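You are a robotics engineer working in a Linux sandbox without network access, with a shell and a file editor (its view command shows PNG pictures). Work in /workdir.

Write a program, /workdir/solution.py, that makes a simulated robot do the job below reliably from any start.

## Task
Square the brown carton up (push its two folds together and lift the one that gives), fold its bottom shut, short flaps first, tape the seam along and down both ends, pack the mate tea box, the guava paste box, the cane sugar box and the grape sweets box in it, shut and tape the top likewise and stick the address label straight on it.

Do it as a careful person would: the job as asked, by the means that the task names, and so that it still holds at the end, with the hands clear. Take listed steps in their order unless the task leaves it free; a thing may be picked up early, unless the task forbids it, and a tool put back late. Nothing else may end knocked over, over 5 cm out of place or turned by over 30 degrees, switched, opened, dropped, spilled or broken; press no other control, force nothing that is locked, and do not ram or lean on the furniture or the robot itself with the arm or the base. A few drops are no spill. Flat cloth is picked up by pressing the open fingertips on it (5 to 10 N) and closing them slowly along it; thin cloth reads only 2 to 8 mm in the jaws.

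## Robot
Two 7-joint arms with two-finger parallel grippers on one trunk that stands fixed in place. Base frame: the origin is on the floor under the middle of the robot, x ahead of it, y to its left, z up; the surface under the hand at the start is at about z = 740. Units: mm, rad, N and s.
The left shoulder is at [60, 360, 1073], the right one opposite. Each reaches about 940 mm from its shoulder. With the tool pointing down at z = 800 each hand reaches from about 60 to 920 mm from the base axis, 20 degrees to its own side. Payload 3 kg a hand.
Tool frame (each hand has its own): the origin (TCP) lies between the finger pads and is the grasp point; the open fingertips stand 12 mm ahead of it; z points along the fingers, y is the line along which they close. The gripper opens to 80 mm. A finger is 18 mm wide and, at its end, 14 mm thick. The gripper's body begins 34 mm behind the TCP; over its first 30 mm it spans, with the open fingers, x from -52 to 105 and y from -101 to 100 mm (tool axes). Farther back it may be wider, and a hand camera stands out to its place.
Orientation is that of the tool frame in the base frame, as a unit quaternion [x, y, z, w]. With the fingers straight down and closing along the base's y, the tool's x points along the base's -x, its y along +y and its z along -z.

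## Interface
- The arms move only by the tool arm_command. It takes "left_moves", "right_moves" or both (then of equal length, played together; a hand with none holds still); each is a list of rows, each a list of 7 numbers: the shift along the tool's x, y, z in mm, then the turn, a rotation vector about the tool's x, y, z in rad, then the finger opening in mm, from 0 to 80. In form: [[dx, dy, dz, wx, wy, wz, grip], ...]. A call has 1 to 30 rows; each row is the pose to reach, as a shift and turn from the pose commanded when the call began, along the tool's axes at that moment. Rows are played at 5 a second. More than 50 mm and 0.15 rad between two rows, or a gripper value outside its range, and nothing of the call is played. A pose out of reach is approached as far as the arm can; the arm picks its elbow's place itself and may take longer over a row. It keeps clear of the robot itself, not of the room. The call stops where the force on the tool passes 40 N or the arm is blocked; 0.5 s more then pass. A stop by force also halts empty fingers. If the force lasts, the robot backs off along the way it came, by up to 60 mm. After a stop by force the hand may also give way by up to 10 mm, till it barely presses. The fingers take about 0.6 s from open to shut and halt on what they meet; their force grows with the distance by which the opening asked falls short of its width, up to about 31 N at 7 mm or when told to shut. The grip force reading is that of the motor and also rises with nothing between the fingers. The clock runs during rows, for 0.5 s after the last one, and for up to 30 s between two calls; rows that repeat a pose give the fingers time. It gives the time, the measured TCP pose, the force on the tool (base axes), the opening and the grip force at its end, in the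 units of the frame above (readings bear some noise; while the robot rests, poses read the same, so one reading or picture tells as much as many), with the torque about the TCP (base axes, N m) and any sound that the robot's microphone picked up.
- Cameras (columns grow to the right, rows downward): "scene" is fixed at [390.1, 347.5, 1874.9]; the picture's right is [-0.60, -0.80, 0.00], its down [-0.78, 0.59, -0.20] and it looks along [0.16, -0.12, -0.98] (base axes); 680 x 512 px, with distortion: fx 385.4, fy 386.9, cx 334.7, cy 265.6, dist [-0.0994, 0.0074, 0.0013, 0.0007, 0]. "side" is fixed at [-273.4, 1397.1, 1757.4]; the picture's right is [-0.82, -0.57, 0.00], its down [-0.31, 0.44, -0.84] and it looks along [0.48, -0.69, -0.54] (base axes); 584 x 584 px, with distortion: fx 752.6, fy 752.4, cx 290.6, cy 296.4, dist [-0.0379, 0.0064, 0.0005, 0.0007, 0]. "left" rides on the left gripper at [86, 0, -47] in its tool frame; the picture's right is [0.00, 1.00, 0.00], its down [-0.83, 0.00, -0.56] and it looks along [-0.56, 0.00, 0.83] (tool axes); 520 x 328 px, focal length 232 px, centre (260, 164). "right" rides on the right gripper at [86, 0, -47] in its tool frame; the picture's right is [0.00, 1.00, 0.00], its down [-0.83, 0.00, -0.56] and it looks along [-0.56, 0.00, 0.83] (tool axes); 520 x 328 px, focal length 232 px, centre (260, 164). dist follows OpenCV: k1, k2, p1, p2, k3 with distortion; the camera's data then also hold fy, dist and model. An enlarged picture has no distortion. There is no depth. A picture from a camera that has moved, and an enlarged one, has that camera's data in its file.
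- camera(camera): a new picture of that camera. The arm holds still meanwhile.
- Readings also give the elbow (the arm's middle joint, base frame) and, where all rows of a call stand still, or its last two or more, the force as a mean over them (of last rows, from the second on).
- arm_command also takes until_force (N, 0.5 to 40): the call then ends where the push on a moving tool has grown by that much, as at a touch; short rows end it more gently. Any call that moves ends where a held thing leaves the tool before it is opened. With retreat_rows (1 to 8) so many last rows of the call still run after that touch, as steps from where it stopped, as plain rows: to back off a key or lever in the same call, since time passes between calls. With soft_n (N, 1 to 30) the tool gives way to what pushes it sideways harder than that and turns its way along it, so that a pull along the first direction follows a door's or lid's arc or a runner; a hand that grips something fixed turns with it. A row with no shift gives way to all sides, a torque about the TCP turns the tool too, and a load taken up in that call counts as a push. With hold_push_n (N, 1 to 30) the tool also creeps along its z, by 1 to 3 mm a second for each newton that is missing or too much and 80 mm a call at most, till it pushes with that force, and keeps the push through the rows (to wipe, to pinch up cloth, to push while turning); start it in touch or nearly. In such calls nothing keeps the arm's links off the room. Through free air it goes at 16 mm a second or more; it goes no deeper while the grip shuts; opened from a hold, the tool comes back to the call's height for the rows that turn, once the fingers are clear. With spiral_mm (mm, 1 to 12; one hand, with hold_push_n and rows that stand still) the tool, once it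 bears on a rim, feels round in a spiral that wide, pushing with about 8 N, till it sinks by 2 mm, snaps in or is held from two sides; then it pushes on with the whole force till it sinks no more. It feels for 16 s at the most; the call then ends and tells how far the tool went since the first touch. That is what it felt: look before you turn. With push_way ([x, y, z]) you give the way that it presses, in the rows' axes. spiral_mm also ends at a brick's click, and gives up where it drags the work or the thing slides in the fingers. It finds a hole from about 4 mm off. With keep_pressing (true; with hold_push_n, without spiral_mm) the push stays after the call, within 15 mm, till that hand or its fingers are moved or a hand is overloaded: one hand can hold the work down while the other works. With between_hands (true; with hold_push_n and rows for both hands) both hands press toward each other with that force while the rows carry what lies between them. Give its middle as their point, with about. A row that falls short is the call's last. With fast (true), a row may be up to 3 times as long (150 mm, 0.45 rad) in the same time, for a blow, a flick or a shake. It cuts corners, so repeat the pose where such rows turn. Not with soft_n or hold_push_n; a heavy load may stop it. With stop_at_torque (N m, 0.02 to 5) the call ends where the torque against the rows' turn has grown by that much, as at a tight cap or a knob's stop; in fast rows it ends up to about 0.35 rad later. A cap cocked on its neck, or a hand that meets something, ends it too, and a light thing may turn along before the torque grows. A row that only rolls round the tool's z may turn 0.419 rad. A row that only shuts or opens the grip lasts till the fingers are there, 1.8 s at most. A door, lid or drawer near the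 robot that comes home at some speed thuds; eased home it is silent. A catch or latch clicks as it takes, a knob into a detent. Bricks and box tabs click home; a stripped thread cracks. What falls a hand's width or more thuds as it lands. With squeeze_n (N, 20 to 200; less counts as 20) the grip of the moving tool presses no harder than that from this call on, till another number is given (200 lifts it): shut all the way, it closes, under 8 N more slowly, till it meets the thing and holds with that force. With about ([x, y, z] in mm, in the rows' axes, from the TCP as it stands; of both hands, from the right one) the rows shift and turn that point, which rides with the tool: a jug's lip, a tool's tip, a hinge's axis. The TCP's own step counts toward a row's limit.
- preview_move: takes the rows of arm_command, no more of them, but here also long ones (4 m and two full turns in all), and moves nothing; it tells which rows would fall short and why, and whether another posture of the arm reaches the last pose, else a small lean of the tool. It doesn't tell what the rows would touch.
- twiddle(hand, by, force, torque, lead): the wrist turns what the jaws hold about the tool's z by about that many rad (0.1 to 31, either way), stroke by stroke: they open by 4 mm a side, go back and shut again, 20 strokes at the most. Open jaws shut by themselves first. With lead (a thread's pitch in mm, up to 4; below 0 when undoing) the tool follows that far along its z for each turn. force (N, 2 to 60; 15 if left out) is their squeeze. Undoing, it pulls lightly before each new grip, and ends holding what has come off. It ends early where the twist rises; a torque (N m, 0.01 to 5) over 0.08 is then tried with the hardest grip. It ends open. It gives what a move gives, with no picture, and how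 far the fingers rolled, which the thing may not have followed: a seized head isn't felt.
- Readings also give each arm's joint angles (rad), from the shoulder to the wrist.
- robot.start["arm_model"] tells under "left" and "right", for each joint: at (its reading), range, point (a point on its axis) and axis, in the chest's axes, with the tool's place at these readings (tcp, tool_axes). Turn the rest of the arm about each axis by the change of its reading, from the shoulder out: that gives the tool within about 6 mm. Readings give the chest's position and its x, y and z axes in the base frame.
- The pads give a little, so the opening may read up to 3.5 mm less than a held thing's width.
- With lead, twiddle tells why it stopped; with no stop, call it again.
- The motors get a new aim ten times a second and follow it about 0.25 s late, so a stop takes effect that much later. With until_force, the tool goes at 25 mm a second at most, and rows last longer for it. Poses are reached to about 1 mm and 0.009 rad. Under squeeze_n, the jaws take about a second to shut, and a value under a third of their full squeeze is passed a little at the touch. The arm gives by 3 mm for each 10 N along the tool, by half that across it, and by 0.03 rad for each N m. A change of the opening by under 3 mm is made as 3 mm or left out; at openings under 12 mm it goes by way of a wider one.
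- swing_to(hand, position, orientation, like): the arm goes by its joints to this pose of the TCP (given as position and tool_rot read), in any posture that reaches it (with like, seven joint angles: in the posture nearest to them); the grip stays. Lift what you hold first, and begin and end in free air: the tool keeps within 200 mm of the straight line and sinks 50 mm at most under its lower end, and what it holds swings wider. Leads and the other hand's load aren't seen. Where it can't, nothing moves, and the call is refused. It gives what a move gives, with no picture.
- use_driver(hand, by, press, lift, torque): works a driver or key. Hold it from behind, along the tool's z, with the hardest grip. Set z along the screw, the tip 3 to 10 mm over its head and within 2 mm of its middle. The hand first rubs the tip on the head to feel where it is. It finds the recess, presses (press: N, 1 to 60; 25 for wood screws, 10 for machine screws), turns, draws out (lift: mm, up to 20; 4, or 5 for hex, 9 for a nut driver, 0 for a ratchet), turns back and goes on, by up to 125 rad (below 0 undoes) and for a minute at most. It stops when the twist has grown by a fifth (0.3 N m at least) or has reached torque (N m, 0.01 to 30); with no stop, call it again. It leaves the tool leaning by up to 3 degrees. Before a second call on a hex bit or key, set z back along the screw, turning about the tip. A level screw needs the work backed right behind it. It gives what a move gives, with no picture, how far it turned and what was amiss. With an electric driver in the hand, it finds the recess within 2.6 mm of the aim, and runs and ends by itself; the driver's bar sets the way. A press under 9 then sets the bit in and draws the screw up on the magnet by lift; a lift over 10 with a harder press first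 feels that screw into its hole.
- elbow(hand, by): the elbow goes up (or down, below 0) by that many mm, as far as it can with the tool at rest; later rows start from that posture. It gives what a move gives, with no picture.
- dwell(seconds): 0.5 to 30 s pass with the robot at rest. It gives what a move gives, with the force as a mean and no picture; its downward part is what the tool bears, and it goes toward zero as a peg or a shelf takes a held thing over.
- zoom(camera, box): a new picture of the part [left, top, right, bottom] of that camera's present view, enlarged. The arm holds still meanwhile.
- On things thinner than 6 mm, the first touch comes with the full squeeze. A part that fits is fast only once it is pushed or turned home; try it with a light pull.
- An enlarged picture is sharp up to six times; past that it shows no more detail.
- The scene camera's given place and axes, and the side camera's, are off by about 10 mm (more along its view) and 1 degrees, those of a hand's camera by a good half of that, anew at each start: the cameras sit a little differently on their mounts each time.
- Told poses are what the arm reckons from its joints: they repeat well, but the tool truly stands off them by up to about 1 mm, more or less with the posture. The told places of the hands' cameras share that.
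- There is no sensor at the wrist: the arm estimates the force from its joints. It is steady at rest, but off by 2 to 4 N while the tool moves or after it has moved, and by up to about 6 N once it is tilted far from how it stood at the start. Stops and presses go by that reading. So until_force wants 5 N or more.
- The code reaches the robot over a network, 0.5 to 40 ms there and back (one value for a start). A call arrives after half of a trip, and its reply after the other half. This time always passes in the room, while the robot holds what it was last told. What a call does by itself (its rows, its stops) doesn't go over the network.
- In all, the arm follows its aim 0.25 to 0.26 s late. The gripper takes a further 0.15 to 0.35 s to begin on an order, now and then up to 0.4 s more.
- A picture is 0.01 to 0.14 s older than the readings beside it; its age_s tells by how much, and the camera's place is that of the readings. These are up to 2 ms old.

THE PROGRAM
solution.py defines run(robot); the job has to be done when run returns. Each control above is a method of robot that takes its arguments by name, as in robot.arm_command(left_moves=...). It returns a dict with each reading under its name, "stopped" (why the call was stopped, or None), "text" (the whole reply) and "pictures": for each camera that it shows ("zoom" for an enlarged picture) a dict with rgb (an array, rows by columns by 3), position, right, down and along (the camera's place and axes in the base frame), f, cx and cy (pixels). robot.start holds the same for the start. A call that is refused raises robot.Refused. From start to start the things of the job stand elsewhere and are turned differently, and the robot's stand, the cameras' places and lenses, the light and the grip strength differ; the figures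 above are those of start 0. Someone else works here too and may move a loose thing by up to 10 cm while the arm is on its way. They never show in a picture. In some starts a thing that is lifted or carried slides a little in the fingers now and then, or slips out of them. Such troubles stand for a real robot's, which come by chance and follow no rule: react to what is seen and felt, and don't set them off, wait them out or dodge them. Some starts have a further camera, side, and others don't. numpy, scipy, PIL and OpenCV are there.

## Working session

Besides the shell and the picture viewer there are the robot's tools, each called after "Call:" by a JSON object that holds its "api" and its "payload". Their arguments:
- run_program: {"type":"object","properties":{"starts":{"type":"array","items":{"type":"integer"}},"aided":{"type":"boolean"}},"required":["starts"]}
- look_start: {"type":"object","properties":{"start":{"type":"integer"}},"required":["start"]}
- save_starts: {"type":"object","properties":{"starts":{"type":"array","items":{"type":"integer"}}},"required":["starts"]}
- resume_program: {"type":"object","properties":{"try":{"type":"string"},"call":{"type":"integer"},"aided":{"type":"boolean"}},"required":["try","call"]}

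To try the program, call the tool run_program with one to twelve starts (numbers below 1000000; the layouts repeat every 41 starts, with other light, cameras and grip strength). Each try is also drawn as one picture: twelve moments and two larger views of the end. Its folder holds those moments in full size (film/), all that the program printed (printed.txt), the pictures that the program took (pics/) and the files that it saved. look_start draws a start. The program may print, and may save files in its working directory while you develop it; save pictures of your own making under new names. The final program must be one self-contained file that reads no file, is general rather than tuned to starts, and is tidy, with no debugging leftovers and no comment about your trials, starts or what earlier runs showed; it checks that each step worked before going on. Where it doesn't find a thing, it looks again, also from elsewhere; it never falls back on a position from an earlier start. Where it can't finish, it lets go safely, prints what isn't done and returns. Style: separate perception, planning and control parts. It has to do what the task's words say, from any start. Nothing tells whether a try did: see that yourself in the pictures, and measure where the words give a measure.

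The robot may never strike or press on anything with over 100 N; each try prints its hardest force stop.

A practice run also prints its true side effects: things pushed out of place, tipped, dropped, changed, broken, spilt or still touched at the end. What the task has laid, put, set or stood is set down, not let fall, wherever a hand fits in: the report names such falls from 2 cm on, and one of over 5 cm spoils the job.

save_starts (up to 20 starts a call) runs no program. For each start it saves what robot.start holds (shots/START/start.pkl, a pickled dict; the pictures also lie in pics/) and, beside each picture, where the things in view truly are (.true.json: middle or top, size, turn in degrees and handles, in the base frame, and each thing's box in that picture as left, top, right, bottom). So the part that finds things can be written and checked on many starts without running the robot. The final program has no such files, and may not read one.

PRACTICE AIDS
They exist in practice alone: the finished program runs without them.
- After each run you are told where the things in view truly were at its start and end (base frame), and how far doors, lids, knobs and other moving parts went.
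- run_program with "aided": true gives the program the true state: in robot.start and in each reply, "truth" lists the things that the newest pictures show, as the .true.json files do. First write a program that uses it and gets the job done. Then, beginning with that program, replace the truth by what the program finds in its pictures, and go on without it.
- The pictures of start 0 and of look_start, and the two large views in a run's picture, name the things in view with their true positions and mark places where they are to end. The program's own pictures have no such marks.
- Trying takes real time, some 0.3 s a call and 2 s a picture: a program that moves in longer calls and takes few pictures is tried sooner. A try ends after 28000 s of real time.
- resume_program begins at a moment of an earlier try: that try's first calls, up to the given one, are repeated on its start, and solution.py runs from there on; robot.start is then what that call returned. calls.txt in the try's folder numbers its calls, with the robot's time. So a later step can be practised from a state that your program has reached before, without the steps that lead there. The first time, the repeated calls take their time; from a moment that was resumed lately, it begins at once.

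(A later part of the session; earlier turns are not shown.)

```bash
cd /workdir; sed -n 560,720p src/60_job.py; cat src/50_control.py src/52_mover.py
```

```text
            if self.reach_down(path) and name not in self.balked:
                self.balked.add(name)
                raise Setback(f'the {name} meets something on its way down')
            top = carry(arms.pose('left') @ in_hand, corners(size))[:, 2].max()
            expect(top < self.carton.crease - 5, f'the {name} does not go down into the carton')
            expect(arms.holds('left', size[1]), f'the {name} has left the hand')
        self.let_box_go(name, first)

    def let_box_go(self, name, first):
        arms = self.arms
        arms.grip({'left': BOXES[name][1][1] + 6})
        arms.work({'left': raised(arms.aim['left'], 40)})
        arms.resume_aim('left')
        if first:
            self.nudge(self.first_end)
        self.leave_carton()

    def put_box_back(self):
        name, grasp = self.box_home or (None, None)
        if name and self.arms.holds('left', BOXES[name][1][1]):
            self.mover.travel({'left': [raised(grasp, 25)]})
            self.arms.move({'left': raised(grasp, -1)}, until_force=8)
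            self.arms.grip({'left': 80})

    def reach_down(self, path):
        """Go down into the carton till something is touched; returns whether that was before the last stretch."""
        self.arms.move({'left': path[1]})
        self.arms.raise_elbow('left')       # which keeps the wrist off the short flap
        early = self.arms.move({'left': path[2:4]}, speed=25, spin=18, until_force=8)
        if not early:
            self.arms.move({'left': path[4]}, speed=10, until_force=6)
        return early

    def leave_carton(self):
        self.arms.work({'left': inside_pose(self.carton, 0, max(self.carton.crease, self.arms.aim['left'][2, 3]))})

    def nudge(self, end):
        """Slide a box on the carton's floor from beside the middle to the end."""
        arms, path = self.arms, nudging_path(self.carton, end)
        arms.work({'left': path[0]}, spin=25)
        arms.work({'left': path[1]}, opening={'left': 0}, settle=4)
        if not arms.move({'left': path[2:]}, speed=15, spin=15, until_force=10):
            for opening in (25, 45, 60, 70, 40):
                arms.grip({'left': opening}, settle=0)

    def rearrange(self, name, box, first):
        """Shift a box, given in the carton's frame, to where the short flaps pass it; False if it stays."""
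        arms, size, y = self.arms, BOXES[name][1], box[1, 3]
        alone = self.stack == CARTON_FLOOR and (first or y * self.first_end < 0)
        if first and abs(y) > 28:
            self.first_end = int(np.sign(y))
        centred = np.abs(carry(box, corners(size))[:, 1]).max() < 39
        aside, askew = alone and abs(y) > 28, abs(wrap(yaw_of(box), 180)) > 30
        if abs(y) > (66 if alone else 45) or centred and not first or askew and not aside:
            return False
        path = reaching_path(self.carton, np.clip(y, -20, 20), box[2, 3] + size[2] / 2 - 5)
        self.mover.travel({'left': path}, {'left': 76}, self.carton.shape())
        with on_setback(self.mover.retreat, 'left', path):
            if aside:
                arms.move({'left': path[1]})
                self.nudge(int(np.sign(y)))
            elif not self.reach_down(path):
                arms.grip_gently('left', size[1])
                in_hand = box_in_hand(self.carton.ground @ box, arms.aim['left'])
                path = packing_path(self.carton, name, in_hand, self.roll_for(first), self.stack)
                arms.work({'left': [raised(arms.aim['left'], 12), raised(path[-1], 12)]}, speed=20, spin=12)
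                arms.move({'left': path[-1]}, speed=10, until_force=6)
                self.let_box_go(name, first)
        self.leave_carton()
        return True

    # ---- the label

    def label(self):
        if find_label_on(self.eyes.views, self.carton) is None:
            if self.label_side is None:
                self.peel_label()
            self.lay_label()
        self.press_label()
        askew = abs(wrap(yaw_of(self.see_label()) - yaw_of(self.carton.ground), 90))
        if askew > 8:
            print(f'The label is stuck on {askew:.0f} degrees askew.')

    def see_label(self):
        self.eyes.see_carton(hands=self.free_hands())
        label = find_label_on(self.eyes.views, self.carton)
        expect(label is not None, 'the label is not on the carton')
        self.label_side = None
        return label

    def peel_label(self):
        arms, label = self.arms, self.eyes.see_thing('label', 'right')
        side, path = plan_peeling(label, self.carton, self.room, self.mover.models['right'])
        self.mover.park('left')
        self.mover.travel({'right': path}, {'right': LABEL_OPENING})
        self.eyes.confirm_thing('label', 'right', 'white', [block(LABEL)])
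        with on_setback(self.mover.retreat, 'right', path[:4]):
            arms.move({'right': path[1]})
            arms.work({'right': path[2:4]}, speed=25, settle=1)
        arms.grip({'right': 0}, settle=4)
        with suppress(Setback):
            arms.work({'right': path[4:6]}, speed=35)
        expect(not self.eyes.still_there('label', 'right', 'white', [block(LABEL)]), 'the label is still on its feeder')
        self.label_side = side

    def lay_label(self):
        """The glue clings to the lower finger, so the left hand pins the label down while the right one lets go."""
        arms, path = self.arms, laying_path(self.carton, self.label_side)
        pinning = [holding_pose(self.carton, along, 38, height) for along, height in ((90, 60), (90, 14), (40, 14), (40, -3))]
        self.mover.travel({'right': path}, {'right': 0})
        self.mover.travel({'left': pinning}, {'left': HOLDING_OPENING})
        with on_setback(self.mover.retreat, 'right', path[:3]):
            arms.move({'right': path[1:3]}, speed=100, settle=5)
        with suppress(Setback):
            arms.work({'right': path[3:]}, speed=25, settle=1)
        with suppress(Setback):
            arms.work({'left': pinning[1:3]})
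            arms.work({'left': pinning[3]}, speed=15, settle=1)
        arms.grip({'right': 20})
        arms.work({'right': shifted(arms.aim['right'], self.carton.ground[:3, :3] @ (0, -45, 0))}, speed=25)
        arms.work({'right': raised(arms.aim['right'], 50)}, speed=60)
        self.release_carton()
        self.mover.park('right')

    def press_label(self):
        label = self.see_label()
        presses = [fingertips(turn(Z, yaw_of(self.carton.ground)) @ pointing_down(-90), point)
                   for point in carry(label, grid((-38, 0, 38), [0], [0]))]
        self.mover.park('left')
        self.mover.travel({'right': [raised(presses[0], 30)]}, {'right': 20})
        for press in presses:
            self.arms.work({'right': [raised(press, 15), raised(press, -3), raised(press, 15)]}, speed=25)


def run(robot):
    job = Job(robot)
    steps = job.steps()
    for index, (name, step) in enumerate(steps):
        if not job.attempt(name, step):
            with suppress(Setback):
                job.empty_hands()
                job.stand_back()
            print('Not done:', ', '.join(name for name, _ in steps[index:]))
            return
    with suppress(Setback):
        job.mover.park(*HANDS)
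    print('Done.')
# ======================================================================== control

class Arms:
    """Moves the two arms and keeps track of what they were told and what they report."""

    ROWS_PER_SECOND = 5
    ROWS_PER_CALL = 30

    def __init__(self, robot):
        self.robot = robot
        self.readings = robot.start
        self.sounds = []
        self.aim = {hand: self.pose(hand) for hand in HANDS}
        self.opening = {hand: float(np.clip(self.width(hand), 0, 80)) for hand in HANDS}

    def call(self, control, **arguments):
        reply = getattr(self.robot, control)(**arguments)
        if 'left_position' in reply:
            self.readings = reply
        self.sounds += [line for line in reply['text'].splitlines() if line.startswith('heard')]
        return reply

    def pose(self, hand):
        rotation = Rotation.from_quat(self.readings[hand + '_tool_rot']).as_matrix()
        return frame(rotation, self.readings[hand + '_position'])

    def force(self, hand):
        return np.array(self.readings[hand + '_contact_force'])

    def width(self, hand):
        return self.readings[hand + '_grip_width']

    def strength(self, hand):
        return self.readings[hand + '_grip_force']

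    def holds(self, hand, width):
        """Whether the fingers press on something about that wide."""
        return self.strength(hand) > 2.5 and self.opening[hand] < width and abs(self.width(hand) - width) < 8

    def joints(self, hand):
        return np.array(self.readings[hand + '_joint angles'])

    def picture(self, hand):
        """A picture from a hand's camera, with the pose of that hand."""
        return self.call('camera', camera=hand)['pictures'][hand], self.pose(hand)

    def wait(self, seconds):
        self.call('dwell', seconds=seconds)

    def move(self, paths, speed=150.0, spin=35.0, opening=None, settle=0, knocks=0, **options):
        """Play poses through together; `paths` maps hands to a pose or to equally long lists.

        Returns whether a touch that was asked for has ended the move. After so many `knocks` the move
        goes on at half its speed; any other stop is a setback, and so is a hand that falls short.
        """
        self.opening.update(opening or {})
        rows = self._rows(paths, speed, spin, settle)
        count = len(next(iter(rows.values())))
        for part in np.array_split(np.arange(count), -(-count // self.ROWS_PER_CALL)):
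            moves = {hand + '_moves': self._moves(hand, [poses[i] for i in part]) for hand, poses in rows.items()}
            reply = self.call('arm_command', **moves, **options)
            stopped = reply['stopped'] or ''
            short = [hand for hand, poses in rows.items() if self._fell_short(hand, poses[part[-1]], reply)]
            for hand, poses in rows.items():
                self.aim[hand] = self.pose(hand) if stopped or hand in short else poses[part[-1]]
            if stopped and 'until_force' in options and 'left the tool' not in stopped:
                return True
            if knocks and 'passed its limit' in stopped:
                row = re.search(r'row (\d+)', stopped)
                rest = {hand: poses[part[int(row[1]) - 1 if row else -1]:] for hand, poses in rows.items()}
                return self.move(rest, speed / 2, spin / 2, knocks=knocks - 1, **options)
            if stopped or short:
                raise Setback(stopped) if stopped else Shortfall(f'the {short[0]} hand fell short of its aim')
        return False

    def work(self, paths, speed=40.0, **options):
        """Move in touch with the carton, where an edge that slips past a finger may give a knock."""
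        return self.move(paths, speed, knocks=2, **options)

    def grip(self, openings, settle=3, **options):
        """Move the fingers alone; whether they hold anything is for the caller to check."""
        with suppress(Setback):
            self.work({hand: self.aim[hand] for hand in openings}, opening=openings, settle=settle, **options)

    def grip_gently(self, hand, width):
        """Shut the fingers on a soft thing, only as far as it takes to carry it."""
        self.grip({hand: width + 3}, settle=0, squeeze_n=20)
        self.grip({hand: width - 3})
        if self.strength(hand) < 5.5:
            self.grip({hand: width - 6})

    def raise_elbow(self, hand):
        self.call('elbow', hand=hand, by=150)

    def resume_aim(self, *hands):
        """A stop shifts the commanded pose by an untold amount; in free air the measured pose gives it back."""
        for hand in hands:
            distance, angle = apart(self.aim[hand], self.pose(hand))
            if distance > 1.8 or angle > 0.8:
                self.aim[hand] = self.pose(hand)

    def can_follow(self, paths):
        """Whether the arms, from their present postures, reach all poses of their paths."""
        for hand, path in paths.items():
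            text = self.call('preview_move', **{hand + '_moves': self._moves(hand, path)})['text']
            if 'fall short' in text and 'other arm' not in text:
                return False
        return True

    def swing(self, hand, pose, posture):
        """Go to a pose by the joints, through free air; False if there is no way."""
        try:
            reply = self.call('swing_to', hand=hand, position=pose[:3, 3].tolist(), like=posture.tolist(),
                              orientation=Rotation.from_matrix(pose[:3, :3]).as_quat().tolist())
        except self.robot.Refused:
            return False
        self.aim[hand] = self.pose(hand) if reply['stopped'] else pose
        if reply['stopped']:
            raise Setback(reply['stopped'])
        return True

    def _rows(self, paths, speed, spin, settle):
        paths = {hand: [path] if isinstance(path, np.ndarray) else list(path) for hand, path in paths.items()}
        per_row = vec(min(speed, 240), min(spin, 41)) / self.ROWS_PER_SECOND
        rows = {hand: [] for hand in paths}
        last = dict(self.aim)
        for goals in zip(*paths.values()):
            goals = dict(zip(paths, goals))
            count = max(1, int(np.ceil(max(np.max(apart(last[hand], goals[hand]) / per_row) for hand in goals))))
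            for hand, goal in goals.items():
                rows[hand] += [blend(last[hand], goal, share) for share in np.linspace(0, 1, count + 1)[1:]]
            last = goals
        return {hand: poses + poses[-1:] * settle for hand, poses in rows.items()}

    def _moves(self, hand, poses):
        """The rows for some poses; their rotation vectors grow on past a half turn instead of flipping."""
        rows, turned = [], np.zeros(3)
        for pose in poses:
            step = inverse(self.aim[hand]) @ pose
            short = rotation_vector(step[:3, :3])
            long = short * (1 - 2 * np.pi / max(np.linalg.norm(short), 1e-9))
            turned = min(short, long, key=lambda way: np.linalg.norm(way - turned)) if short.any() else short
            rows.append([*step[:3, 3].tolist(), *turned.tolist(), float(self.opening[hand])])
        return rows

    def _fell_short(self, hand, goal, reply):
        distance, angle = apart(self.pose(hand), goal)
        if 'out of reach' in reply['text']:
            return distance > 5 or angle > 2
        return distance > 18 + 0.3 * np.linalg.norm(self.force(hand)) or angle > 8


class Mover:
    """Takes the hands from one piece of work to the next, high over the table."""

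    CRUISE = 1130.0

    def __init__(self, arms, room):
        self.arms, self.room = arms, room
        start = arms.robot.start
        chest = frame(np.transpose(start['chest axes']), start['chest position'])
        self.models = {hand: Arm(start['arm_model'][hand], chest, SIDE[hand]) for hand in HANDS}
        self.height = self.CRUISE

    def go(self, paths, opening=None):
        """Move through free air: briskly, but gently with the tape gun, which sags in the fingers if jerked."""
        arms = self.arms
        if any(arms.holds(hand, GUN_HANDLE_WIDTH) for hand in paths):
            arms.move(paths, 90, 28, settle=1)
        elif opening or any(max(apart(arms.aim[hand], pose)) > 1 for hand in paths for pose in paths[hand]):
            arms.move(paths, 240, 41, opening, settle=1)

    def aloft(self, hand, pose, joints):
        """The way up to cruising height and the posture there; it bends toward the shoulder if the arm runs out."""
        model = self.models[hand]
        rise = max(self.height + 60 * abs(pose[2, 1]) - pose[2, 3], 0)
        for straight, drawn in itertools.product((0.5, 0.3, 0.15), range(0, 240, 30)):
            way = [raised(pose, straight * rise), shifted(pose, rise * Z + drawn * model.inward(pose))]
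            track = model.follow([pose] + way, joints)
            if (track is not None and track[:, 3].min() > min(0.6, joints[3] - 0.2)
                    and track[-1, 3] > min(0.75, joints[3] - 0.05)):
                return way, track[-1]
        return [raised(pose, 50), raised(pose, 100)], joints

    def rise(self, *hands):
        with suppress(Shortfall):
            self.go({hand: self.aloft(hand, self.arms.aim[hand], self.arms.joints(hand))[0] for hand in hands})
        self.arms.resume_aim(*hands)

    def travel(self, paths, opening=None, more=()):
        """Bring hands to the first poses of their paths, in postures that can follow those paths."""
        self.rise(*paths)
        highs, descents = {}, {}
        for hand, path in paths.items():
            model = self.models[hand]
            comfort, track = model.best_track(path, self.room, more)
            if track is None:
                raise Setback(f"the work is out of the {hand} arm's reach")
            (via, high), posture = self.aloft(hand, path[0], track[0])
            if not self.leads_to(hand, [high], [via] + path, comfort - 0.15, more):
                self.swing(hand, high, posture)
            highs[hand], descents[hand] = [high], [via, path[0]]
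        self.go(highs, opening)
        self.go(descents)

    def leads_to(self, hand, way, path, comfort, more):
        """Whether an arm, as it stands, can go a way and then follow a path with that much comfort."""
        model, joints = self.models[hand], self.arms.joints(hand)
        across = model.follow([self.arms.aim[hand]] + way, joints)
        return (model.comfort(across, self.room) > min(0.2, comfort, model.comfort(joints[None], self.room) - 0.05)
                and model.comfort(model.follow(way[-1:] + path, across[-1]), self.room, more) > comfort
                and self.arms.can_follow({hand: way + path}))

    def bring(self, hand, name, in_hand, path, more):
        """Carry a thing to the first pose of a path, no higher than need be."""
        model, start = self.models[hand], self.arms.aim[hand]
        points = np.vstack([carry(in_hand, outline(own_shape(name))), hand_points([np.eye(4)], 50)])
        comfort, track = model.best_track(path, self.room, more)
        for drawn, rise in itertools.product((0, 0.6), range(0, 330, 30)) if track is not None else ():
            height = min(start[2, 3], path[0][2, 3]) + rise
            first, last = (max(height - pose[2, 3], 0) for pose in (start, path[0]))
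            way = model.arc([shifted(start, first * (Z + drawn * model.inward(start))), raised(path[0], last)],
                            [self.arms.joints(hand), track[0]])
            if way:
                swept = np.vstack([carry(pose, points) for pose in densified(way, 20, 8)])
                if (self.room.clearance(swept, [name], more) > 15 and swept[:, 2].min() > TABLE + 3
                        and self.leads_to(hand, way, path, min(comfort - 0.15, 0.1), more)):
                    return self.go({hand: way + path[:1]})
        return self.travel({hand: path}, more=more)

    def retreat(self, hand, path):
        """Go back to the start of a path from wherever on it the hand is."""
        nearest = np.argmin([sum(apart(self.arms.aim[hand], pose)) for pose in path])
        self.arms.work({hand: path[nearest::-1]})

    def part(self):
        """Draw the hands apart."""
        aim = self.arms.aim
        line = 35 * unit((aim['left'] - aim['right'])[:3, 3] * (1, 1, 0))
        self.arms.work({hand: shifted(aim[hand], SIDE[hand] * line) for hand in HANDS})

    def swing(self, hand, pose, posture):
        """Change an arm's posture. Failing a direct way, the other hand makes room, then the arm goes in stages."""
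        arms, other = self.arms, HANDS[hand == 'left']
        if arms.swing(hand, pose, posture):
            return
        aside = arms.aim[other]
        if aside[2, 3] > self.CRUISE - 10 and SIDE[other] * aside[1, 3] < 450:
            arms.move({other: frame(aside[:3, :3], (520, 500 * SIDE[other], aside[2, 3]))}, speed=240)
            if arms.swing(hand, pose, posture):
                return
        for stage in self.models[hand].stages(arms.joints(hand), posture, self.height):
            if arms.swing(hand, *stage) and arms.swing(hand, pose, posture):
                return
        raise Setback(f'the {hand} arm finds no way to its work')

    def park(self, *hands):
        self.travel({hand: [frame(pointing_down(90 * SIDE[hand]), (440, 570 * SIDE[hand], self.height))]
                     for hand in hands})
```

```bash
cd /workdir; cat src/32_finders.py; cat dev/ov.py
```

```text
def locate(views, colour, shape, z, guess, reaches=(8, 6, 4, 3, 2)):
    """Fit a shape that lies level at a known height; returns its pose and the fit."""
    found = fit(views, colour, lambda v: placed(planar(*v, z), shape), guess[:3], (10, 10, 6), reaches)
    return planar(*found.values, z), found


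def around(pose, radius):
    return pose[:2, 3, None] + vec(-radius, radius)


def place_of(pose):
    return vec(*pose[:2, 3], yaw_of(pose))


def find_box(views, name, gun):
    """The pose of a box that rests on the table on any of its faces, or None. The gun is as red as one of them."""
    colour, size = BOXES[name]
    ignored = placed(gun, [span((GUN_TAIL - 20, 200), (-35, 35), (-100, 100)), drum(65, 200, GUN_ROLL)])
    best, support = None, 0.45
    for rest in (np.eye(3), turn(X, 90), turn(Y, 90)):
        extent = np.abs(rest) @ size
        guess = search(views, colour, TABLE + extent[2], [block(extent)], range(0, 180, 6), ignored=ignored)
        pose, found = locate(views, 'other', [block(extent)], TABLE + extent[2] / 2, guess)
        if guess[3] > 0.25 and found.support > support:
            best, support = pose @ frame(rest), found.support + 0.1
    return best


def inside_points(carton):
    return carry(carton.ground, grid(range(-70, 71, 3), range(-105, 106, 3), [TABLE + 70]))


def shows_inside(views, name, carton):
    """Whether a box's colour is to be seen in the carton."""
    return share_of(views, BOXES[name][0], inside_points(carton)) > 0.05


def find_box_inside(views, name, carton, stack):
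    """The pose, in the carton's frame, of a box that lies flat on the stack or on the floor beside it; or None."""
    colour, size = BOXES[name]
    for floor in (stack, CARTON_FLOOR):
        guess = search(views, colour, floor + size[2], [block(size)], range(0, 180, 6), around(carton.frame, 120))
        pose, found = locate(views, colour + ' and white', [block(size)], floor + size[2] / 2, guess, (14, 10, 6, 4, 3))
        pose = inverse(carton.ground) @ pose
        if abs(pose[1, 3]) < 45:
            break
    return pose if found.support > 0.4 else None


def find_gun(views):
    z = TABLE + GUN_HEIGHT / 2
    guess = search(views, 'red', z + 22, gun_red_shape(), range(0, 360, 5))
    pose, found = locate(views, 'red', gun_red_shape(), z, guess)
    return pose if guess[3] > 0.4 and found.support > 0.6 else None


def find_gun_seat(view, tool):
    """The tool's pose on the gun, from where it took hold: the gun may have sagged, or slid till its tail shows."""
    def handle(values):
        return placed(tool @ frame(turn(Y, values[0]), (0, *values[1:])) @ inverse(GUN_GRIP), gun_red_shape()[:1])

    along = np.arange(-4, 70, 2)
    red = view.sample(view.tint('red'), carry(tool, grid(along, [0], [-12]))) > 0.5
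    if not red[-8:].any():
        return frame(origin=(GUN_GRIP[0, 3] - GUN_TAIL - along[red].max(initial=4), 0, 0))
    found = fit([view], 'red', handle, (0, 0, 0), (5, 2, 3), (24, 14, 8, 5, 3))
    return frame(turn(Y, -found.values[0] if found.support > 0.3 else 0))


def is_taped(views, carton):
    """Whether the tape, which is redder than the board, runs along the seam and down both ends."""
    def redder(views, ys, zs):
        def redness(xs):
            return np.median([view.sample(view.chroma[..., 0], carry(carton.ground, grid(xs, ys, zs))) for view in views])
        return bool(views) and min(redness([-12, -8]), redness([8, 12])) > redness([-52, -46, 46, 52]) + 0.06

    seam = [redder(views, range(y, y + 40, 5), [carton.crease + 2]) for y in range(-100, 100, 40)]
    ends = [redder([view for view in views if end * (inverse(carton.ground) @ view.pose)[1, 3] > 180],
                     [end * HALF_LONG], carton.crease - np.arange(12, 36, 3)) for end in (1, -1)]
    return all(seam + ends)


def find_label_on(views, carton):
    """The pose of a label on the carton's top, or None."""
    z, shape = carton.crease + 2, [block(LABEL)]
    guess = search(views, 'white', z, shape, range(0, 180, 6), around(carton.frame, 100))
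    pose, found = locate(views, 'white', shape, z, guess)
    on_top = np.all(np.abs((inverse(carton.ground) @ pose)[:2, 3]) < (HALF_SHORT, HALF_LONG))
    return pose if on_top and guess[3] > 0.3 and found.support > 0.4 else None


def find_label(views):
    """The label on its feeder, which hands it out toward the worker."""
    z, shape = TABLE + LABEL_HEIGHT, [block(LABEL)]
    guess = search(views, 'white', z, shape, range(0, 180, 6))
    pose, found = locate(views, 'white', shape, z, guess)
    if guess[3] < 0.45 or found.support < 0.6:
        return None
    return pose if pose[0, 0] > 0 else pose @ planar(0, 0, 180)


def share_of(views, colour, points):
    """The share of all sightings of some points that show a colour."""
    clear = [view.sample(view.clear, points) for view in views]
    match = sum(np.sum(view.sample(view.tint(colour), points) * seen) for view, seen in zip(views, clear))
    return match / max(np.sum(clear), 1)


def fit_carton(views, guess, reaches=(14, 10, 6, 4, 3, 2)):
    """Adjust a carton's place, skew and flaps to the views; returns it and the fit."""
    flat = guess.skew == FLAT

    def carton_of(values):
        if flat:
            return guess.moved(*values)
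        carton = replace(guess.moved(*values[:3]), skew=guess.skew + values[3], flaps=tuple(guess.flaps + values[4:]))
        if not guess.standing:
            carton.frame[2, 3] = TABLE + SHORT / 2 * cos(carton.skew) + BOARD
        return carton

    slack = (15, 15, 8) if flat else (15, 15, 8, 0.2 if guess.other_flaps == SHUT else 5, 6, 6, 6, 6)
    found = fit(views, 'brown', lambda values: carton_of(values).shape(), np.zeros(len(slack)), slack, reaches)
    return carton_of(found.values), found


def searched_carton(views, guess):
    """A carton moved to where its footprint, and then its silhouettes, best cover the brown in the views."""
    def cover(shift):
        shape = guess.moved(*shift).shape()
        return sum(np.sum(view.silhouette(shape) * view.clear * (view.tint('brown') - 0.5)) for view in views)

    points = carry(inverse(guess.ground), outline(guess.shape(), 2))
    points = points[points[:, 2] < TABLE + 15]
    footprint = span(*zip(points.min(0), points.max(0)))
    found = search(views, 'brown', TABLE + 5, [footprint], yaw_of(guess.ground) + np.arange(-88, 89, 4))
    shift = max(found[:3] - place_of(guess.ground), np.zeros(3), key=cover)
    for step in (32, 32, 16, 16, 8, 8, 4) if guess.skew != FLAT else ():
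        shift = max(shift + grid((-step, 0, step), (-step, 0, step), (-step / 2, 0, step / 2)), key=cover)
    return guess.moved(*shift)


def find_carton(views, *guesses):
    """The carton in one of the states that are expected, where it is expected or anywhere else; or None."""
    fits = []
    for guess in itertools.chain(guesses, (searched_carton(views, guess) for guess in guesses)):
        fits.append(fit_carton(views, guess))
        if fits[-1][1].support > 0.7:
            break
    carton, found = max(fits, key=lambda pair: pair[1].support)
    return carton if found.support > 0.5 else None


def find_flat_carton(views):
    """The slots between the upper layer's flaps tell which way round the flat carton lies."""
    carton = find_carton(views, lying_carton(600, 0, 0, FLAT))
    if carton is None:
        return None

    def slot_darkness(candidate):
        strip = grid([*range(-128, -68, 4), *range(72, 132, 4)], np.arange(-7, 8) + (LONG - SHORT) / 2, [TABLE + 11])
        points = carry(candidate.ground, strip)
        strips = [view.sample(view.brightness, points).reshape(-1, 15) for view in views
                  if view.sample(view.clear, points).min() > 0.99]
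        return sum(np.mean(np.median(strip, 1) - strip.min(1)) for strip in strips)

    return fit_carton(views, max(carton, carton.moved(0, 0, 180), key=slot_darkness), (4, 3, 2))[0]


def map_table(views, known, cell):
    """The table's top as a mask, and the height of whatever stands on it besides the known shapes.

    An unknown thing is taken to rise away from the robot, up to a height in keeping with its width.
    """
    def mask_of(shape, margin):
        mask = np.zeros(blue.shape, np.uint8)
        for prism in shape:
            spots = np.round((prism[..., 1::-1].reshape(-1, 2) - AREA[::-1, 0]) / cell).astype(np.int32)
            cv2.fillConvexPoly(mask, cv2.convexHull(spots), 1)
        return cv2.dilate(mask, np.ones((2 * margin + 1,) * 2, np.uint8))

    match, seen = overhead(views, 'table', TABLE, cell)
    blue = cv2.morphologyEx((match > np.maximum(0.7, 0.2 * seen)).astype(np.uint8), cv2.MORPH_OPEN, np.ones((3, 3)))
    blue = cv2.morphologyEx(blue, cv2.MORPH_CLOSE, np.ones((3, 3)))
    _, parts, stats, _ = cv2.connectedComponentsWithStats(blue)
    large = (stats[parts, cv2.CC_STAT_AREA] > 300) & (blue > 0)
    top = cv2.fillConvexPoly(np.zeros_like(blue), cv2.convexHull(cv2.findNonZero(large.astype(np.uint8))), 1)
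    unknown = cv2.morphologyEx(top & (1 - blue) & (1 - mask_of(known, 2)), cv2.MORPH_OPEN, np.ones((5, 5)))
    _, parts, stats, _ = cv2.connectedComponentsWithStats(unknown)
    depth = np.zeros(blue.shape)
    for row in range(1, len(depth)):
        depth[row] = (depth[row - 1] + cell) * unknown[row]
    return top, np.minimum(1.45 * depth + 10, np.minimum(0.7 * cell * stats[parts, cv2.CC_STAT_WIDTH], 275)) * unknown




# ---------------- dev overlay
import pickle, zlib, base64, sys, time, traceback
from PIL import Image
np.set_printoptions(precision=1, suppress=True, linewidth=250)
class D: n = 0; truth = {}; job = None; f = open('log.txt', 'w'); states = {}; k = 0; stop_after = None; fits = []
def log(*a): print(*a, file=D.f, flush=True)
def tstate():
    t = D.truth; c = t.get('brown carton')
    if not c: return ''
    fl = ' '.join('%s=%.0f' % (k.split()[2][0] + k.split()[3][0], v['now']) for k, v in sorted(t.items()) if 'flap' in k and abs(v.get('now', 0)) > 3)
    w = t.get('brown carton left wall', {}).get('now', -1)
    return 'C%s y%.0f t%.0f w%.0f %s' % (np.round(c['centre']).astype(int), c['yaw'], c.get('tilt', 0), w, fl)
_call = Arms.call
def call(s, control, **a):
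    try: r = _call(s, control, **a)
    except s.robot.Refused as e:
        log('#%d REFUSED %s %s' % (D.n, control, e)); raise
    D.n += 1
    tr = r.get('truth')
    if tr is not None:
        if isinstance(tr, dict): tr = tr.get('things', [])
        new = {o['name']: o for o in tr}
        for k, o in new.items():
            old = D.truth.get(k)
            if old and not k.startswith('brown') and 'centre' in o and np.linalg.norm(np.subtract(o['centre'], old['centre'])) > 3 and min(np.linalg.norm(s.pose(h)[:3, 3] - o['centre']) for h in HANDS) > 130:
                log('   MOVED', k, old['centre'], o['centre'], o['yaw'])
        D.truth.update(new)
    fr = [f.name for f in traceback.extract_stack()[:-1] if f.name not in ('call', '<lambda>', '<listcomp>', 'move', 'run', 'picture', '<module>', 'wrapped', 'work', 'go', '_run_code', 'attempt')][-2:]
    if control == 'preview_move':
        if 'fall short' in r['text']: log('#%d preview' % D.n, r['text'][:260].replace(chr(10), ' '))
        return r
    if control in ('camera', 'zoom'): log('#%d cam %s' % (D.n, a['camera'])); return r
    hs = [h for h in HANDS if h + '_moves' in a or a.get('hand') == h] or HANDS
    ex = [l for l in r['text'].splitlines() if l.startswith('heard') or 'out of reach' in l or 'fell short' in l]
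    g = D.truth.get('red tape gun')
    if g and tr is not None and 'red tape gun' in new and s.opening['right'] == 0 and 15 < s.width('right') < 30:
        a_, b_ = carry(inverse(s.pose('right')), [g['handles'][0], g['centre']]); d_ = b_ - a_; dr = np.arctan2(d_[2], -d_[0])
        ex.insert(0, 'GUN droop %.0f dx %.0f dz %.0f f%.0f' % (np.degrees(dr), 59 - a_[0] * np.cos(dr) + a_[2] * np.sin(dr), a_[2] * np.cos(dr) + a_[0] * np.sin(dr) - 2, r['right_grip_force']))
    if 'grip_gently' in fr: ex.append('f%.1f' % r['left_grip_force'])
    log('#%d %.0fs %s%s' % (D.n, r['clock'], '/'.join(fr), '' if control == 'arm_command' else ' ' + control), *['%s%s F%s w%.0f%s' % (h[0].upper(), s.pose(h)[:3, 3].round().astype(int), s.force(h), s.width(h), ' q%s' % s.joints(h) if fr[-1] in ('travel', 'swing', 'bring', 'raise_elbow') else '') for h in hs], '|', tstate(), r['stopped'] or '', *[e[:200] for e in ex])
    return r
Arms.call = call
_ra = Arms.resume_aim
def resume_aim(s, *hands):
    for h in hands:
        d, a = apart(s.aim[h], s.pose(h))
        if d > 1.8 or a > .8: log('   sync', h, s.pose(h)[:3, 3] - s.aim[h][:3, 3], '%.1f' % a)
    _ra(s, *hands)
Arms.resume_aim = resume_aim
def true_carton():
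    t = D.truth; c = t.get('brown carton')
    return c
def sheet(views, shape, name):
    ims = []
    for v in views[-4:]:
        im = v.rgb.astype(np.uint8).copy()
        if shape is not None:
            m = v.silhouette(shape); im[(m - cv2.erode(m, np.ones((3, 3), np.uint8))) > 0] = (255, 255, 0)
        ims.append(im)
    Image.fromarray(np.hstack(ims)).save('v%03d_%s.jpg' % (D.n, name), quality=88)
_fit_carton = fit_carton
def fit_carton(views, guess, reaches=(14, 10, 6, 4, 3, 2)):
    c, f = _fit_carton(views, guess, reaches)
    front = min((carry(c.frame, (sx * (SHORT / 2 * cos(c.skew) + BOARD / 2), sx * SHORT / 2 * sin(c.skew), 0)) for sx in (1, -1)), key=lambda p: np.linalg.norm(p - D.truth['brown carton']['centre'])) if 'brown carton' in D.truth else 0
    err = '' if 'brown carton' not in D.truth else 'err%s %.1f' % (front - D.truth['brown carton']['centre'], wrap(yaw_of(c.ground) - D.truth['brown carton']['yaw'] - 90, 180))
    log('   carton', place_of(c.ground), 'skew %.1f' % c.skew, np.array(c.flaps), 'sup %.2f/%d' % (f.support, f.length), 'moved', f.values[:3], err, '|', tstate())
    sheet(views, c.shape(), 'carton'); D.fits.append((D.n, guess, [(v.rgb.astype(np.uint8), v.told, v.focal, v.centre, v.clear > .5, v.lens) for v in views] if len(views) < 5 else None, dict(D.truth)))
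    return c, f
_locate = locate
def locate(views, colour, shape, z, guess, *a, **k):
    pose, f = _locate(views, colour, shape, z, guess, *a, **k); err = ''
    if D.truth:
        key = lambda o: o['handles'][0] if o['name'] == 'red tape gun' else o['centre']
        o = min((o for o in D.truth.values() if 'centre' in o and not o['name'].startswith('brown')), key=lambda o: np.linalg.norm(pose[:2, 3] - key(o)[:2]))
        err = '%s err%s %.1f' % (o['name'], pose[:2, 3] - key(o)[:2], wrap(yaw_of(pose) - o['yaw'], 90))
    log('   locate', colour, f.values, 'score %.2f' % (guess[3] if len(guess) > 3 else 0), 'sup %.2f/%d' % (f.support, f.length), err)
    if len(views) < 5: sheet(views, placed(pose, shape), colour)
    return pose, f
def logged(name, show=lambda r: r):
    f = globals()[name]
    def g(*a, **k):
        r = f(*a, **k); log('   %s ->' % name, show(r)); return r
    globals()[name] = g
logged('find_box_inside', lambda r: r if r is None else r[:3, 3]); logged('is_taped'); logged('find_label_on', lambda r: r if r is None else place_of(r))
_fgs = find_gun_seat
def find_gun_seat(view, tool):
    r = _fgs(view, tool); log('   seat', r[:3, 3], np.degrees(rotation_vector(r[:3, :3]))[1].round(1)); sheet([view], placed(tool @ inverse(GUN_GRIP @ r), gun_red_shape()[:1]), 'seat'); return r
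logged('plan_box_push', lambda p: (p[2][:3, 3], p[-2][:3, 3], p[2][:3, 2]))
logged('find_box', lambda r: r if r is None else (r[:3, 3], r[2, :3]))
_shows_inside = shows_inside
def shows_inside(views, name, carton):
    inside = inside_points(carton)
    log('   inside', name, {c: '%.3f' % share_of(views, c, inside) for c, _ in BOXES.values()}, [(k[:4], np.round(carry(inverse(carton.ground), D.truth[k]['centre'])).astype(int).tolist(), round(wrap(D.truth[k]['yaw'] - yaw_of(carton.ground), 180)), D.truth[k].get('tilt')) for k in BOXES if k in D.job.lifted and k in D.truth])
    D.fits.append((-D.n, carton, [(v.rgb.astype(np.uint8), v.told, v.focal, v.centre, v.clear > .5, v.lens) for v in views], dict(D.truth)))
    o = D.truth[name]; log('   shows', _shows_inside(views, name, carton)); return bool(np.all(np.abs(carry(inverse(carton.ground), o['centre'])[:2]) < (75, 110))) if globals().get('CHEAT') else _shows_inside(views, name, carton)
_ga = Job.gun_angle
def ga(s, kind, f):
    r = _ga(s, kind, f); log('   angle', kind, '%.0f' % r, 'of', gun_angles(kind, s.arms.strength('right'))); return r
Job.gun_angle = ga
_steps = Job.steps
def snapshot(job, index):
    own = {k: v for k, v in vars(job).items() if k not in ('arms', 'mover', 'room', 'eyes', 'outcomes')}
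    c = job.carton
    S = dict(own=own, room=vars(job.room), lenses={h: (l.error, l.cast) for h, l in job.eyes.lenses.items()}, carton=c and vars(c), aim=job.arms.aim, opening=job.arms.opening, height=job.mover.height, index=index, n=D.n, truth=D.truth, model=D.model)
    D.states[index] = zlib.compress(pickle.dumps(S)); pickle.dump(D.states, open('states.pkl', 'wb'))
def steps(job):
    D.job = job; out = []; first = 0
    if 'RESUME' in globals():
        S = D.S; first = globals().get('FIRST', S['index']); vars(job).update({k: v for k, v in S['own'].items() if k != 'doubts'}); vars(job.room).update(S['room'])
        for h, (e, c) in S['lenses'].items(): job.eyes.lenses[h].error, job.eyes.lenses[h].cast = e, c
        job.eyes.carton = S['carton'] and Carton(**S['carton']); job.mover.height, D.n, D.truth = S['height'], S['n'], S['truth']
        if 'MID' in globals(): D.n = MID; job.lifted |= set(list(BOXES)[:max(first - 8, 0)]); job.take_stock()
        else:
            job.arms.aim, job.arms.opening = S['aim'], S['opening']
            if first in (4, 14, 16): job.eyes.views = job.eyes.look('left')
    def wrap_step(i, name, step):
        def wrapped():
            if i not in D.states: snapshot(job, i)
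            log('== %d %s (after call %d)' % (i, name, D.n))
            try: return step()
            except Setback as e:
                log('   SETBACK', e); D.k += 1
                if D.k >= globals().get('MAX_SETBACKS', 99): print('%s: %s' % (name, e)); raise Quit()
                raise
        return wrapped
    return [(name, wrap_step(i, name, step)) for i, (name, step) in enumerate(_steps(job))][first:globals().get('LAST', 98) + 1]
Job.steps = steps
class Quit(BaseException): pass
_run = run
def run(robot):
    if 'RESUME' in globals():
        D.S = pickle.loads(zlib.decompress(base64.b64decode(RESUME))); robot.start.update(D.S['model'])
    D.model = {k: robot.start[k] for k in ('arm_model', 'chest axes', 'chest position')}
    tr = robot.start.get('truth')
    if tr: D.truth.update({o['name']: o for o in (tr.get('things') if isinstance(tr, dict) else tr)})
    try: _run(robot)
    except Quit: pass
    finally:
        open('fits.pkl', 'wb').write(zlib.compress(pickle.dumps([(n, vars(g), vs and [(cv2.imencode('.png', v[0])[1], *v[1:5], vars(v[5])) for v in vs], t) for n, g, vs, t in D.fits]), 1))
        log('END', D.n, tstate())
```

```bash
cd /workdir; cat src/30_perception.py; cat dev/ld.py dev/ed.py dev/t20.py
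```

```text
# ======================================================================== perception

# Colours as log(red / green), log(blue / green) under white light.
COLOURS = {
    'table': (-0.21, 0.19), 'brown': (0.21, -0.28), 'red': (1.0, -0.1),
    'green': (-0.5, -0.65), 'yellow': (0.23, -1.0), 'purple': (0.39, 0.49),
}
# In the carton's dim inside, colours are faint; there they are told by how they differ from the board.
DIM_COLOURS = {
    'white': (-0.16, 0.26), 'brown': (0, 0), 'red': (0.42, 0.15),
    'green': (-0.25, -0.03), 'yellow': (0.03, -0.5), 'purple': (0.15, 0.65),
}
AREA = vec((280, 1120), (-800, 820))     # the x and y limits of all that is looked at
MOUNT_SPREAD = vec(4, 4, 7, 0.4, 0.4, 0.4)     # the usual errors of a camera's mount, in mm and degrees


def lookup(image, uv, outside=0.0):
    """Interpolated values of an image at pixel positions of any shape."""
    flat = uv.reshape(-1, 2).astype(np.float32)
    padded = np.resize(flat, (-(-len(flat) // 512), 512, 2))
    values = cv2.remap(image, padded, None, cv2.INTER_LINEAR, borderValue=(outside,) * 3)
    return values.reshape(-1, *image.shape[2:])[:len(flat)].reshape(uv.shape[:-1] + image.shape[2:])


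def plane_points(z, cell, area=AREA):
    xs, ys = (np.arange(low, high, cell) for low, high in area)
    return np.stack(np.broadcast_arrays(xs[:, None], ys[None], z), -1)


@dataclass
class Lens:
    """What is learnt about a hand's camera: the error of its mount and its colour cast."""
    error: np.ndarray = field(default_factory=lambda: np.zeros(6))
    cast: np.ndarray = field(default_factory=lambda: np.zeros(2))

    def correction(self):
        return frame(cv2.Rodrigues(np.radians(self.error[3:]))[0], self.error[:3])

    def balanced(self, logs):
        """The logarithms of colours without the cast; what is overexposed stays white."""
        gains = np.insert(self.cast, 1, 0).astype(np.float32)
        return np.minimum(logs - gains, np.float32(np.log(261)) - gains.max())


def chroma_of(logs):
    return logs[..., [0, 2]] - logs[..., [1]]


class View:
    """One picture of a hand's camera."""

    def __init__(self, picture, tool, opening, lens):
        self.lens = lens
        self.told = frame(np.c_[picture['right'], picture['down'], picture['along']], picture['position'])
        self.focal, self.centre = picture['f'], vec(picture['cx'], picture['cy']) - 0.5
        self.rgb = np.asarray(picture['rgb'], np.float32)
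        self.logs = np.log(cv2.GaussianBlur(self.rgb, (0, 0), 0.8) + 6)
        self.chroma, self.brightness = chroma_of(self.logs), self.logs[..., 1]
        self.tints = {}
        fingers = self.silhouette(placed(tool, finger_shape(opening)))
        self.clear = 1 - cv2.dilate(fingers, np.ones((31, 31), np.uint8)).astype(np.float32)

    @property
    def pose(self):
        return self.told @ self.lens.correction()

    def project(self, points):
        """Pixel positions; points behind the camera land far outside the picture."""
        local = carry(inverse(self.pose), points)
        uv = self.centre + self.focal * local[..., :2] / np.maximum(local[..., 2:], 1)
        return np.where(local[..., 2:] > 12, uv, -9999.0)

    def sample(self, image, points):
        return lookup(image, self.project(points))

    def silhouette(self, shape, scale=1):
        mask = np.zeros(np.multiply(self.rgb.shape[:2], scale), np.uint8)
        for prism in shape:
            uv = self.project(edge_points(prism, 9)).reshape(-1, 2)
            uv = (uv[uv[:, 0] > -9999] + 0.5) * scale - 0.5
            if len(uv) > 2:
                cv2.fillConvexPoly(mask, cv2.convexHull(np.round(uv * 8).astype(np.int32)), 1, shift=3)
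        return mask

    def tint(self, colour):
        """How well each pixel matches a colour, from 0 to 1."""
        if colour not in self.tints:
            chroma = chroma_of(self.lens.balanced(self.logs))
            if colour == 'other':
                match = 1 - self.tint('table')
            elif colour == 'white':
                level = np.median(self.brightness[self.tint('table') > 0.5]) if self.tint('table').max() > 0.5 else 4.5
                match = np.clip((self.brightness - level) / 0.3 - 0.7, 0, 1) * (np.hypot(*chroma.T).T < 0.15)
            else:
                full = np.linalg.norm(COLOURS[colour])
                hue = unit(COLOURS[colour])
                strength, off = chroma @ hue, np.abs(chroma @ vec(-hue[1], hue[0]))
                match = (np.clip((strength - min(0.35 * full, 0.2)) / 0.09, 0, 1)
                         * np.clip((0.06 + 0.3 * strength - off) / 0.07, 0, 1))
                if colour == 'brown':
                    match *= np.clip((0.75 - strength) / 0.1, 0, 1)
            self.tints[colour] = match.astype(np.float32)
        return self.tints[colour]

    def adapt(self, points):
        """Tell colours anew, as they look in the dim inside of the carton that these points fill."""
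        chroma = chroma_of(np.log(cv2.GaussianBlur(self.rgb, (0, 0), 1.5) + 3))
        chroma -= np.median(self.sample(chroma, points), axis=0)
        nearest = np.argmin([np.linalg.norm(chroma - colour, axis=-1) for colour in DIM_COLOURS.values()], axis=0)
        for index, colour in enumerate(DIM_COLOURS):
            self.tints[colour] = np.float32(nearest == index)
            self.tints[colour + ' and white'] = np.maximum(self.tints[colour], self.tints['white'])


def learn_colour_cast(views):
    """The table is the bluest large thing before the robot, and its colour is known."""
    points = plane_points(TABLE, 5, vec((450, 800), (-550, 550)))
    chroma = np.vstack([view.sample(view.chroma, points)[view.sample(view.clear, points) > 0.99] for view in views])
    blueness = chroma @ (-1, 1)
    table = np.median(chroma[blueness > np.percentile(blueness, 70)], axis=0)
    for _ in range(5):
        table = np.median(chroma[np.linalg.norm(chroma - table, axis=1) < 0.15], axis=0)
    views[0].lens.cast = table - COLOURS['table']


def learn_mounts(views, lenses):
    """Find the errors of the cameras' mounts: the rays to one point must meet, from whatever pose."""
    cell = 1.25
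    points = plane_points(TABLE, cell)
    sift, matcher = cv2.SIFT_create(1200, contrastThreshold=0.02), cv2.BFMatcher()
    found = []
    for view in views:
        uv = view.project(points)
        near = np.linalg.norm(points - view.pose[:3, 3], axis=-1) < 750
        mask = cv2.erode(((lookup(view.clear, uv) > 0.99) & near).astype(np.uint8), np.ones((15, 15), np.uint8))
        keys, marks = sift.detectAndCompute(lookup(view.rgb.mean(-1), uv).astype(np.uint8), mask)
        if len(keys) > 10:
            spots = (np.array([key.pt[::-1] for key in keys]) - 0.25) * cell + AREA[:, 0]
            rays = carry(inverse(view.pose), np.c_[spots, np.full(len(keys), TABLE)])
            found.append((view, rays / np.linalg.norm(rays, axis=1)[:, None], marks))
    pairs = []
    for (a, rays_a, marks_a), (b, rays_b, marks_b) in itertools.combinations(found, 2):
        good = [m for m, n in matcher.knnMatch(marks_a, marks_b, k=2) if m.distance < 0.75 * n.distance]
        if good:
            pairs.append((a, b, rays_a[[m.queryIdx for m in good]], rays_b[[m.trainIdx for m in good]]))

    def misses(errors):
        for lens, error in zip(lenses, errors.reshape(-1, 6)):
            lens.error = error * MOUNT_SPREAD
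        poses = {view: view.pose for view in views}
        out = [[]]
        for a, b, rays_a, rays_b in pairs:
            base = unit(poses[b][:3, 3] - poses[a][:3, 3])
            plane_a, plane_b = np.cross(base, rays_a @ poses[a][:3, :3].T), np.cross(base, rays_b @ poses[b][:3, :3].T)
            out.append(np.cross(plane_a, plane_b) @ base / np.sqrt(np.sum(plane_a ** 2 + plane_b ** 2, 1)) * a.focal)
        return np.concatenate(out)

    def costs(errors, scale):
        """Most matches are false, so a large miss counts for little; a large error of a mount counts in full."""
        pixels = misses(errors)
        return np.r_[np.sign(pixels) * np.sqrt(np.log1p((pixels / scale) ** 2)), errors]

    errors = np.zeros(6 * len(lenses))
    for scale in (4, 2, 1, 0.4):
        errors = least_squares(costs, errors, args=(scale,), max_nfev=25).x
    return int(np.sum(np.abs(misses(errors)) < 1))


def overhead(views, colour, z, cell, area=AREA):
    """For the cells of a level plane: the summed match of a colour, and how many views see the cell."""
    points = plane_points(z, cell, area)
    match, seen = np.zeros((2, *points.shape[:2]), np.float32)
    for view in views:
        uv = view.project(points)
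        clear = lookup(view.clear, uv)
        match += lookup(view.tint(colour), uv) * clear
        seen += clear
    return match, seen


def search(views, colour, z, shape, yaws, area=AREA, ignored=(), cell=4.0):
    """Where, and turned how, a shape's top best covers a colour: x, y, yaw and a score up to 1."""
    match, seen = overhead(views, colour, z, cell, area)
    evidence = match / np.maximum(seen, 1)
    evidence[distance_to(ignored, plane_points(z, cell, area).reshape(-1, 3)).reshape(match.shape) < 0] = 0
    radius = int(np.linalg.norm(outline(shape)[:, :2], axis=1).max() / cell) + 6
    best = (0, 0, 0, -1)
    for yaw in yaws:
        inside = np.zeros((2 * radius + 1,) * 2, np.uint8)
        for prism in placed(planar(0, 0, yaw), shape):
            cv2.fillConvexPoly(inside, np.round((prism[1, :, 1::-1] / cell + radius) * 8).astype(np.int32), 1, shift=3)
        rim = cv2.dilate(inside, np.ones((9, 9), np.uint8)) - inside
        score = cv2.filter2D(evidence, -1, inside / inside.sum() - 0.7 * rim / rim.sum(), borderType=cv2.BORDER_CONSTANT)
        at = np.unravel_index(score.argmax(), score.shape)
        if score[at] > best[3]:
            best = (*(area[:, 0] + cell * np.array(at)), yaw, score[at])
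    return vec(*best)


def contour(view, shape, points):
    """Which of a shape's edge points lie on its silhouette, with their outward normals."""
    uv = view.project(points)
    along = np.gradient(uv, axis=1)
    length = np.linalg.norm(along, axis=-1)
    normal = along[..., ::-1] * (1, -1) / np.maximum(length, 1e-6)[..., None]
    mask = view.silhouette(shape, 3).astype(np.float32)
    ahead, behind = (lookup(mask, (uv + d * normal + 0.5) * 3 - 0.5) for d in (0.8, -0.8))
    normal *= np.sign(behind - ahead)[..., None]
    chosen = (np.abs(behind - ahead) > 0.9) & (length > 0.7) & (length < 200)
    chosen &= np.minimum(*(lookup(view.clear, uv + d * normal) for d in (3, -3))) > 0.99
    chosen[:, [0, -1]] = False
    return chosen, uv[chosen], normal[chosen], np.minimum(length[chosen], 12)


def edge_offsets(view, colour, uv, normal, reach):
    """Along each normal: how far off the border of the colour lies, and whether there is one."""
    steps = np.arange(-reach - 3, reach + 3.25, 0.5)
    line = uv[:, None] + normal[:, None] * steps[:, None]
    rgb, match = lookup(view.rgb, line), lookup(view.tint(colour), line)
    contrast = np.linalg.norm(rgb[:, 8:-4] - rgb[:, 4:-8], axis=-1)
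    border = np.clip(np.maximum(match[:, :-12], match[:, 2:-10]) - np.maximum(match[:, 12:], match[:, 11:-1]), 0, 1)
    border *= lookup(view.clear, line[:, 12:]) * lookup(view.clear, line[:, :-12])
    offsets = steps[6:-6]
    peak = np.argmax(np.minimum(contrast, 60) * border / (1 + (offsets / reach) ** 2) + contrast * border / 50, axis=1)
    rows = np.arange(len(uv))
    window = np.abs(offsets - offsets[peak, None]) <= 1.5
    strongest = np.max(contrast * window, axis=1, keepdims=True)
    weight = window * np.maximum(contrast - 0.6 * strongest, 0) + 1e-9 * window
    return weight @ offsets / weight.sum(1), (border[rows, peak] > 0.4) & (contrast[rows, peak] > 6)


@dataclass
class Fit:
    values: np.ndarray
    support: float      # share of the visible silhouette along which the picture has an edge
    length: float       # of that part of the silhouette, in pixels


def fit(views, colour, shape_of, start, slack, reaches=(14, 10, 6, 4, 3, 2)):
    """Adjust a shape's parameters until its silhouette lies on the border of a colour in all views."""
    def points_of(values):
        return np.concatenate([edge_points(prism, 14) for prism in shape_of(values)])

    start, slack = np.array(start, float), np.array(slack, float)
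    values, agreed, visible = start.copy(), 0.0, 0.0
    for reach in reaches:
        shape, points = shape_of(values), points_of(values)
        nudged = [points_of(values + 0.2 * step) for step in np.eye(len(values))]
        slopes, offsets, weights, visible = [np.zeros((0, len(values)))], [[]], [[]], 0.0
        for view in views:
            chosen, uv, normal, length = contour(view, shape, points)
            if len(uv):
                offset, found = edge_offsets(view, colour, uv, normal, reach)
                slope = [np.sum((view.project(other[chosen]) - uv) * normal, 1) / 0.2 for other in nudged]
                slopes.append(np.transpose(slope)[found])
                offsets.append(offset[found])
                weights.append(length[found])
                visible += length.sum()
        slopes, offsets, weights = map(np.concatenate, (slopes, offsets, weights))
        step = np.zeros(len(values))
        for scale in np.geomspace(reach, 0.2 * reach + 0.1, 5):
            trust = weights / 4 / (1 + ((offsets - slopes @ step) / scale) ** 2) ** 2
            step = np.linalg.solve(slopes.T * trust @ slopes + np.diag(slack ** -2),
                                   slopes.T * trust @ offsets + (start - values) / slack ** 2)
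        values += step
        agreed = weights[np.abs(offsets - slopes @ step) < 1.2].sum()
    return Fit(values, agreed / max(visible, 1), agreed)


import glob,pickle,sys,time
sys.path.insert(0,'/workdir/dev')
exec(''.join(open(f).read() for f in sorted(glob.glob('/workdir/src/*.py'))))
from viz import hcat,vcat,save
np.set_printoptions(precision=1,suppress=True,linewidth=200)
import zlib
def state(run,k):
    S=pickle.loads(zlib.decompress(pickle.load(open(glob.glob('/workdir/runs/%s*/states.pkl'%run)[0],'rb'))[k]))
    room=Room(); vars(room).update(S['room']); m=S['model']
    chest=frame(np.transpose(m['chest axes']),m['chest position'])
    return S,room,S['carton'] and Carton(**S['carton']),{h:Arm(m['arm_model'][h],chest,SIDE[h]) for h in HANDS}
def sub(p,*pairs):
    p='/workdir/src/'+p if '/' not in p else p
    s=open(p).read()
    for a,b in zip(pairs[::2],pairs[1::2]):
        assert a in s,(p,a)
        s=s.replace(a,b)
    open(p,'w').write(s)
def cut(p,a,b,new):
    p='/workdir/src/'+p if '/' not in p else p
    s=open(p).read(); i=s.index(a); j=s.index(b,i) if b else len(s)
    open(p,'w').write(s[:i]+new+s[j:])
exec(open('/workdir/dev/ld.py').read())
import zlib,json
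def fits(run):
    out=[]
    for n,g,vs,t in pickle.loads(zlib.decompress(open(f'/workdir/runs/{run}/fits.pkl','rb').read())):
        if not vs: continue
        views=[]
        for png,told,f,c,clear,lens in vs:
            v=View(dict(right=told[:3,0],down=told[:3,1],along=told[:3,2],position=told[:3,3],f=f,cx=c[0]+.5,cy=c[1]+.5,rgb=cv2.imdecode(png,1)),frame(origin=(0,0,5000)),80,Lens(**lens)); v.clear=clear.astype(np.float32); views.append(v)
        out.append((n,Carton(**g),views,t))
    return out
if __name__=='__main__':
  for run in sys.argv[1:]:
    for n,g,views,t in fits(run):
        if g.flaps!=SHUT and min(g.flaps[:2])<75 or len(views)!=2 or views[0].told[2,3]<1100: continue
        c,f=fit_carton(views,g); hue=unit(COLOURS['brown']); row=[]
        for nm,pts,vs in (('top',lambda x:grid([x],range(-100,101,10),[c.crease+2]),views),('L',lambda x:grid([x],[HALF_LONG],c.crease-np.arange(12,36,4)),views[:1]),('R',lambda x:grid([x],[-HALF_LONG],c.crease-np.arange(12,36,4)),views[1:])):
            row.append(nm+' '+' '.join('%2d'%(100*np.median([v.sample((v.chroma-v.lens.cast)@hue,carry(c.ground,pts(x))) for v in vs])) for x in (-50,-30,-20,-10,10,20,30,50)))
        print(run,n,' | '.join(row))
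```

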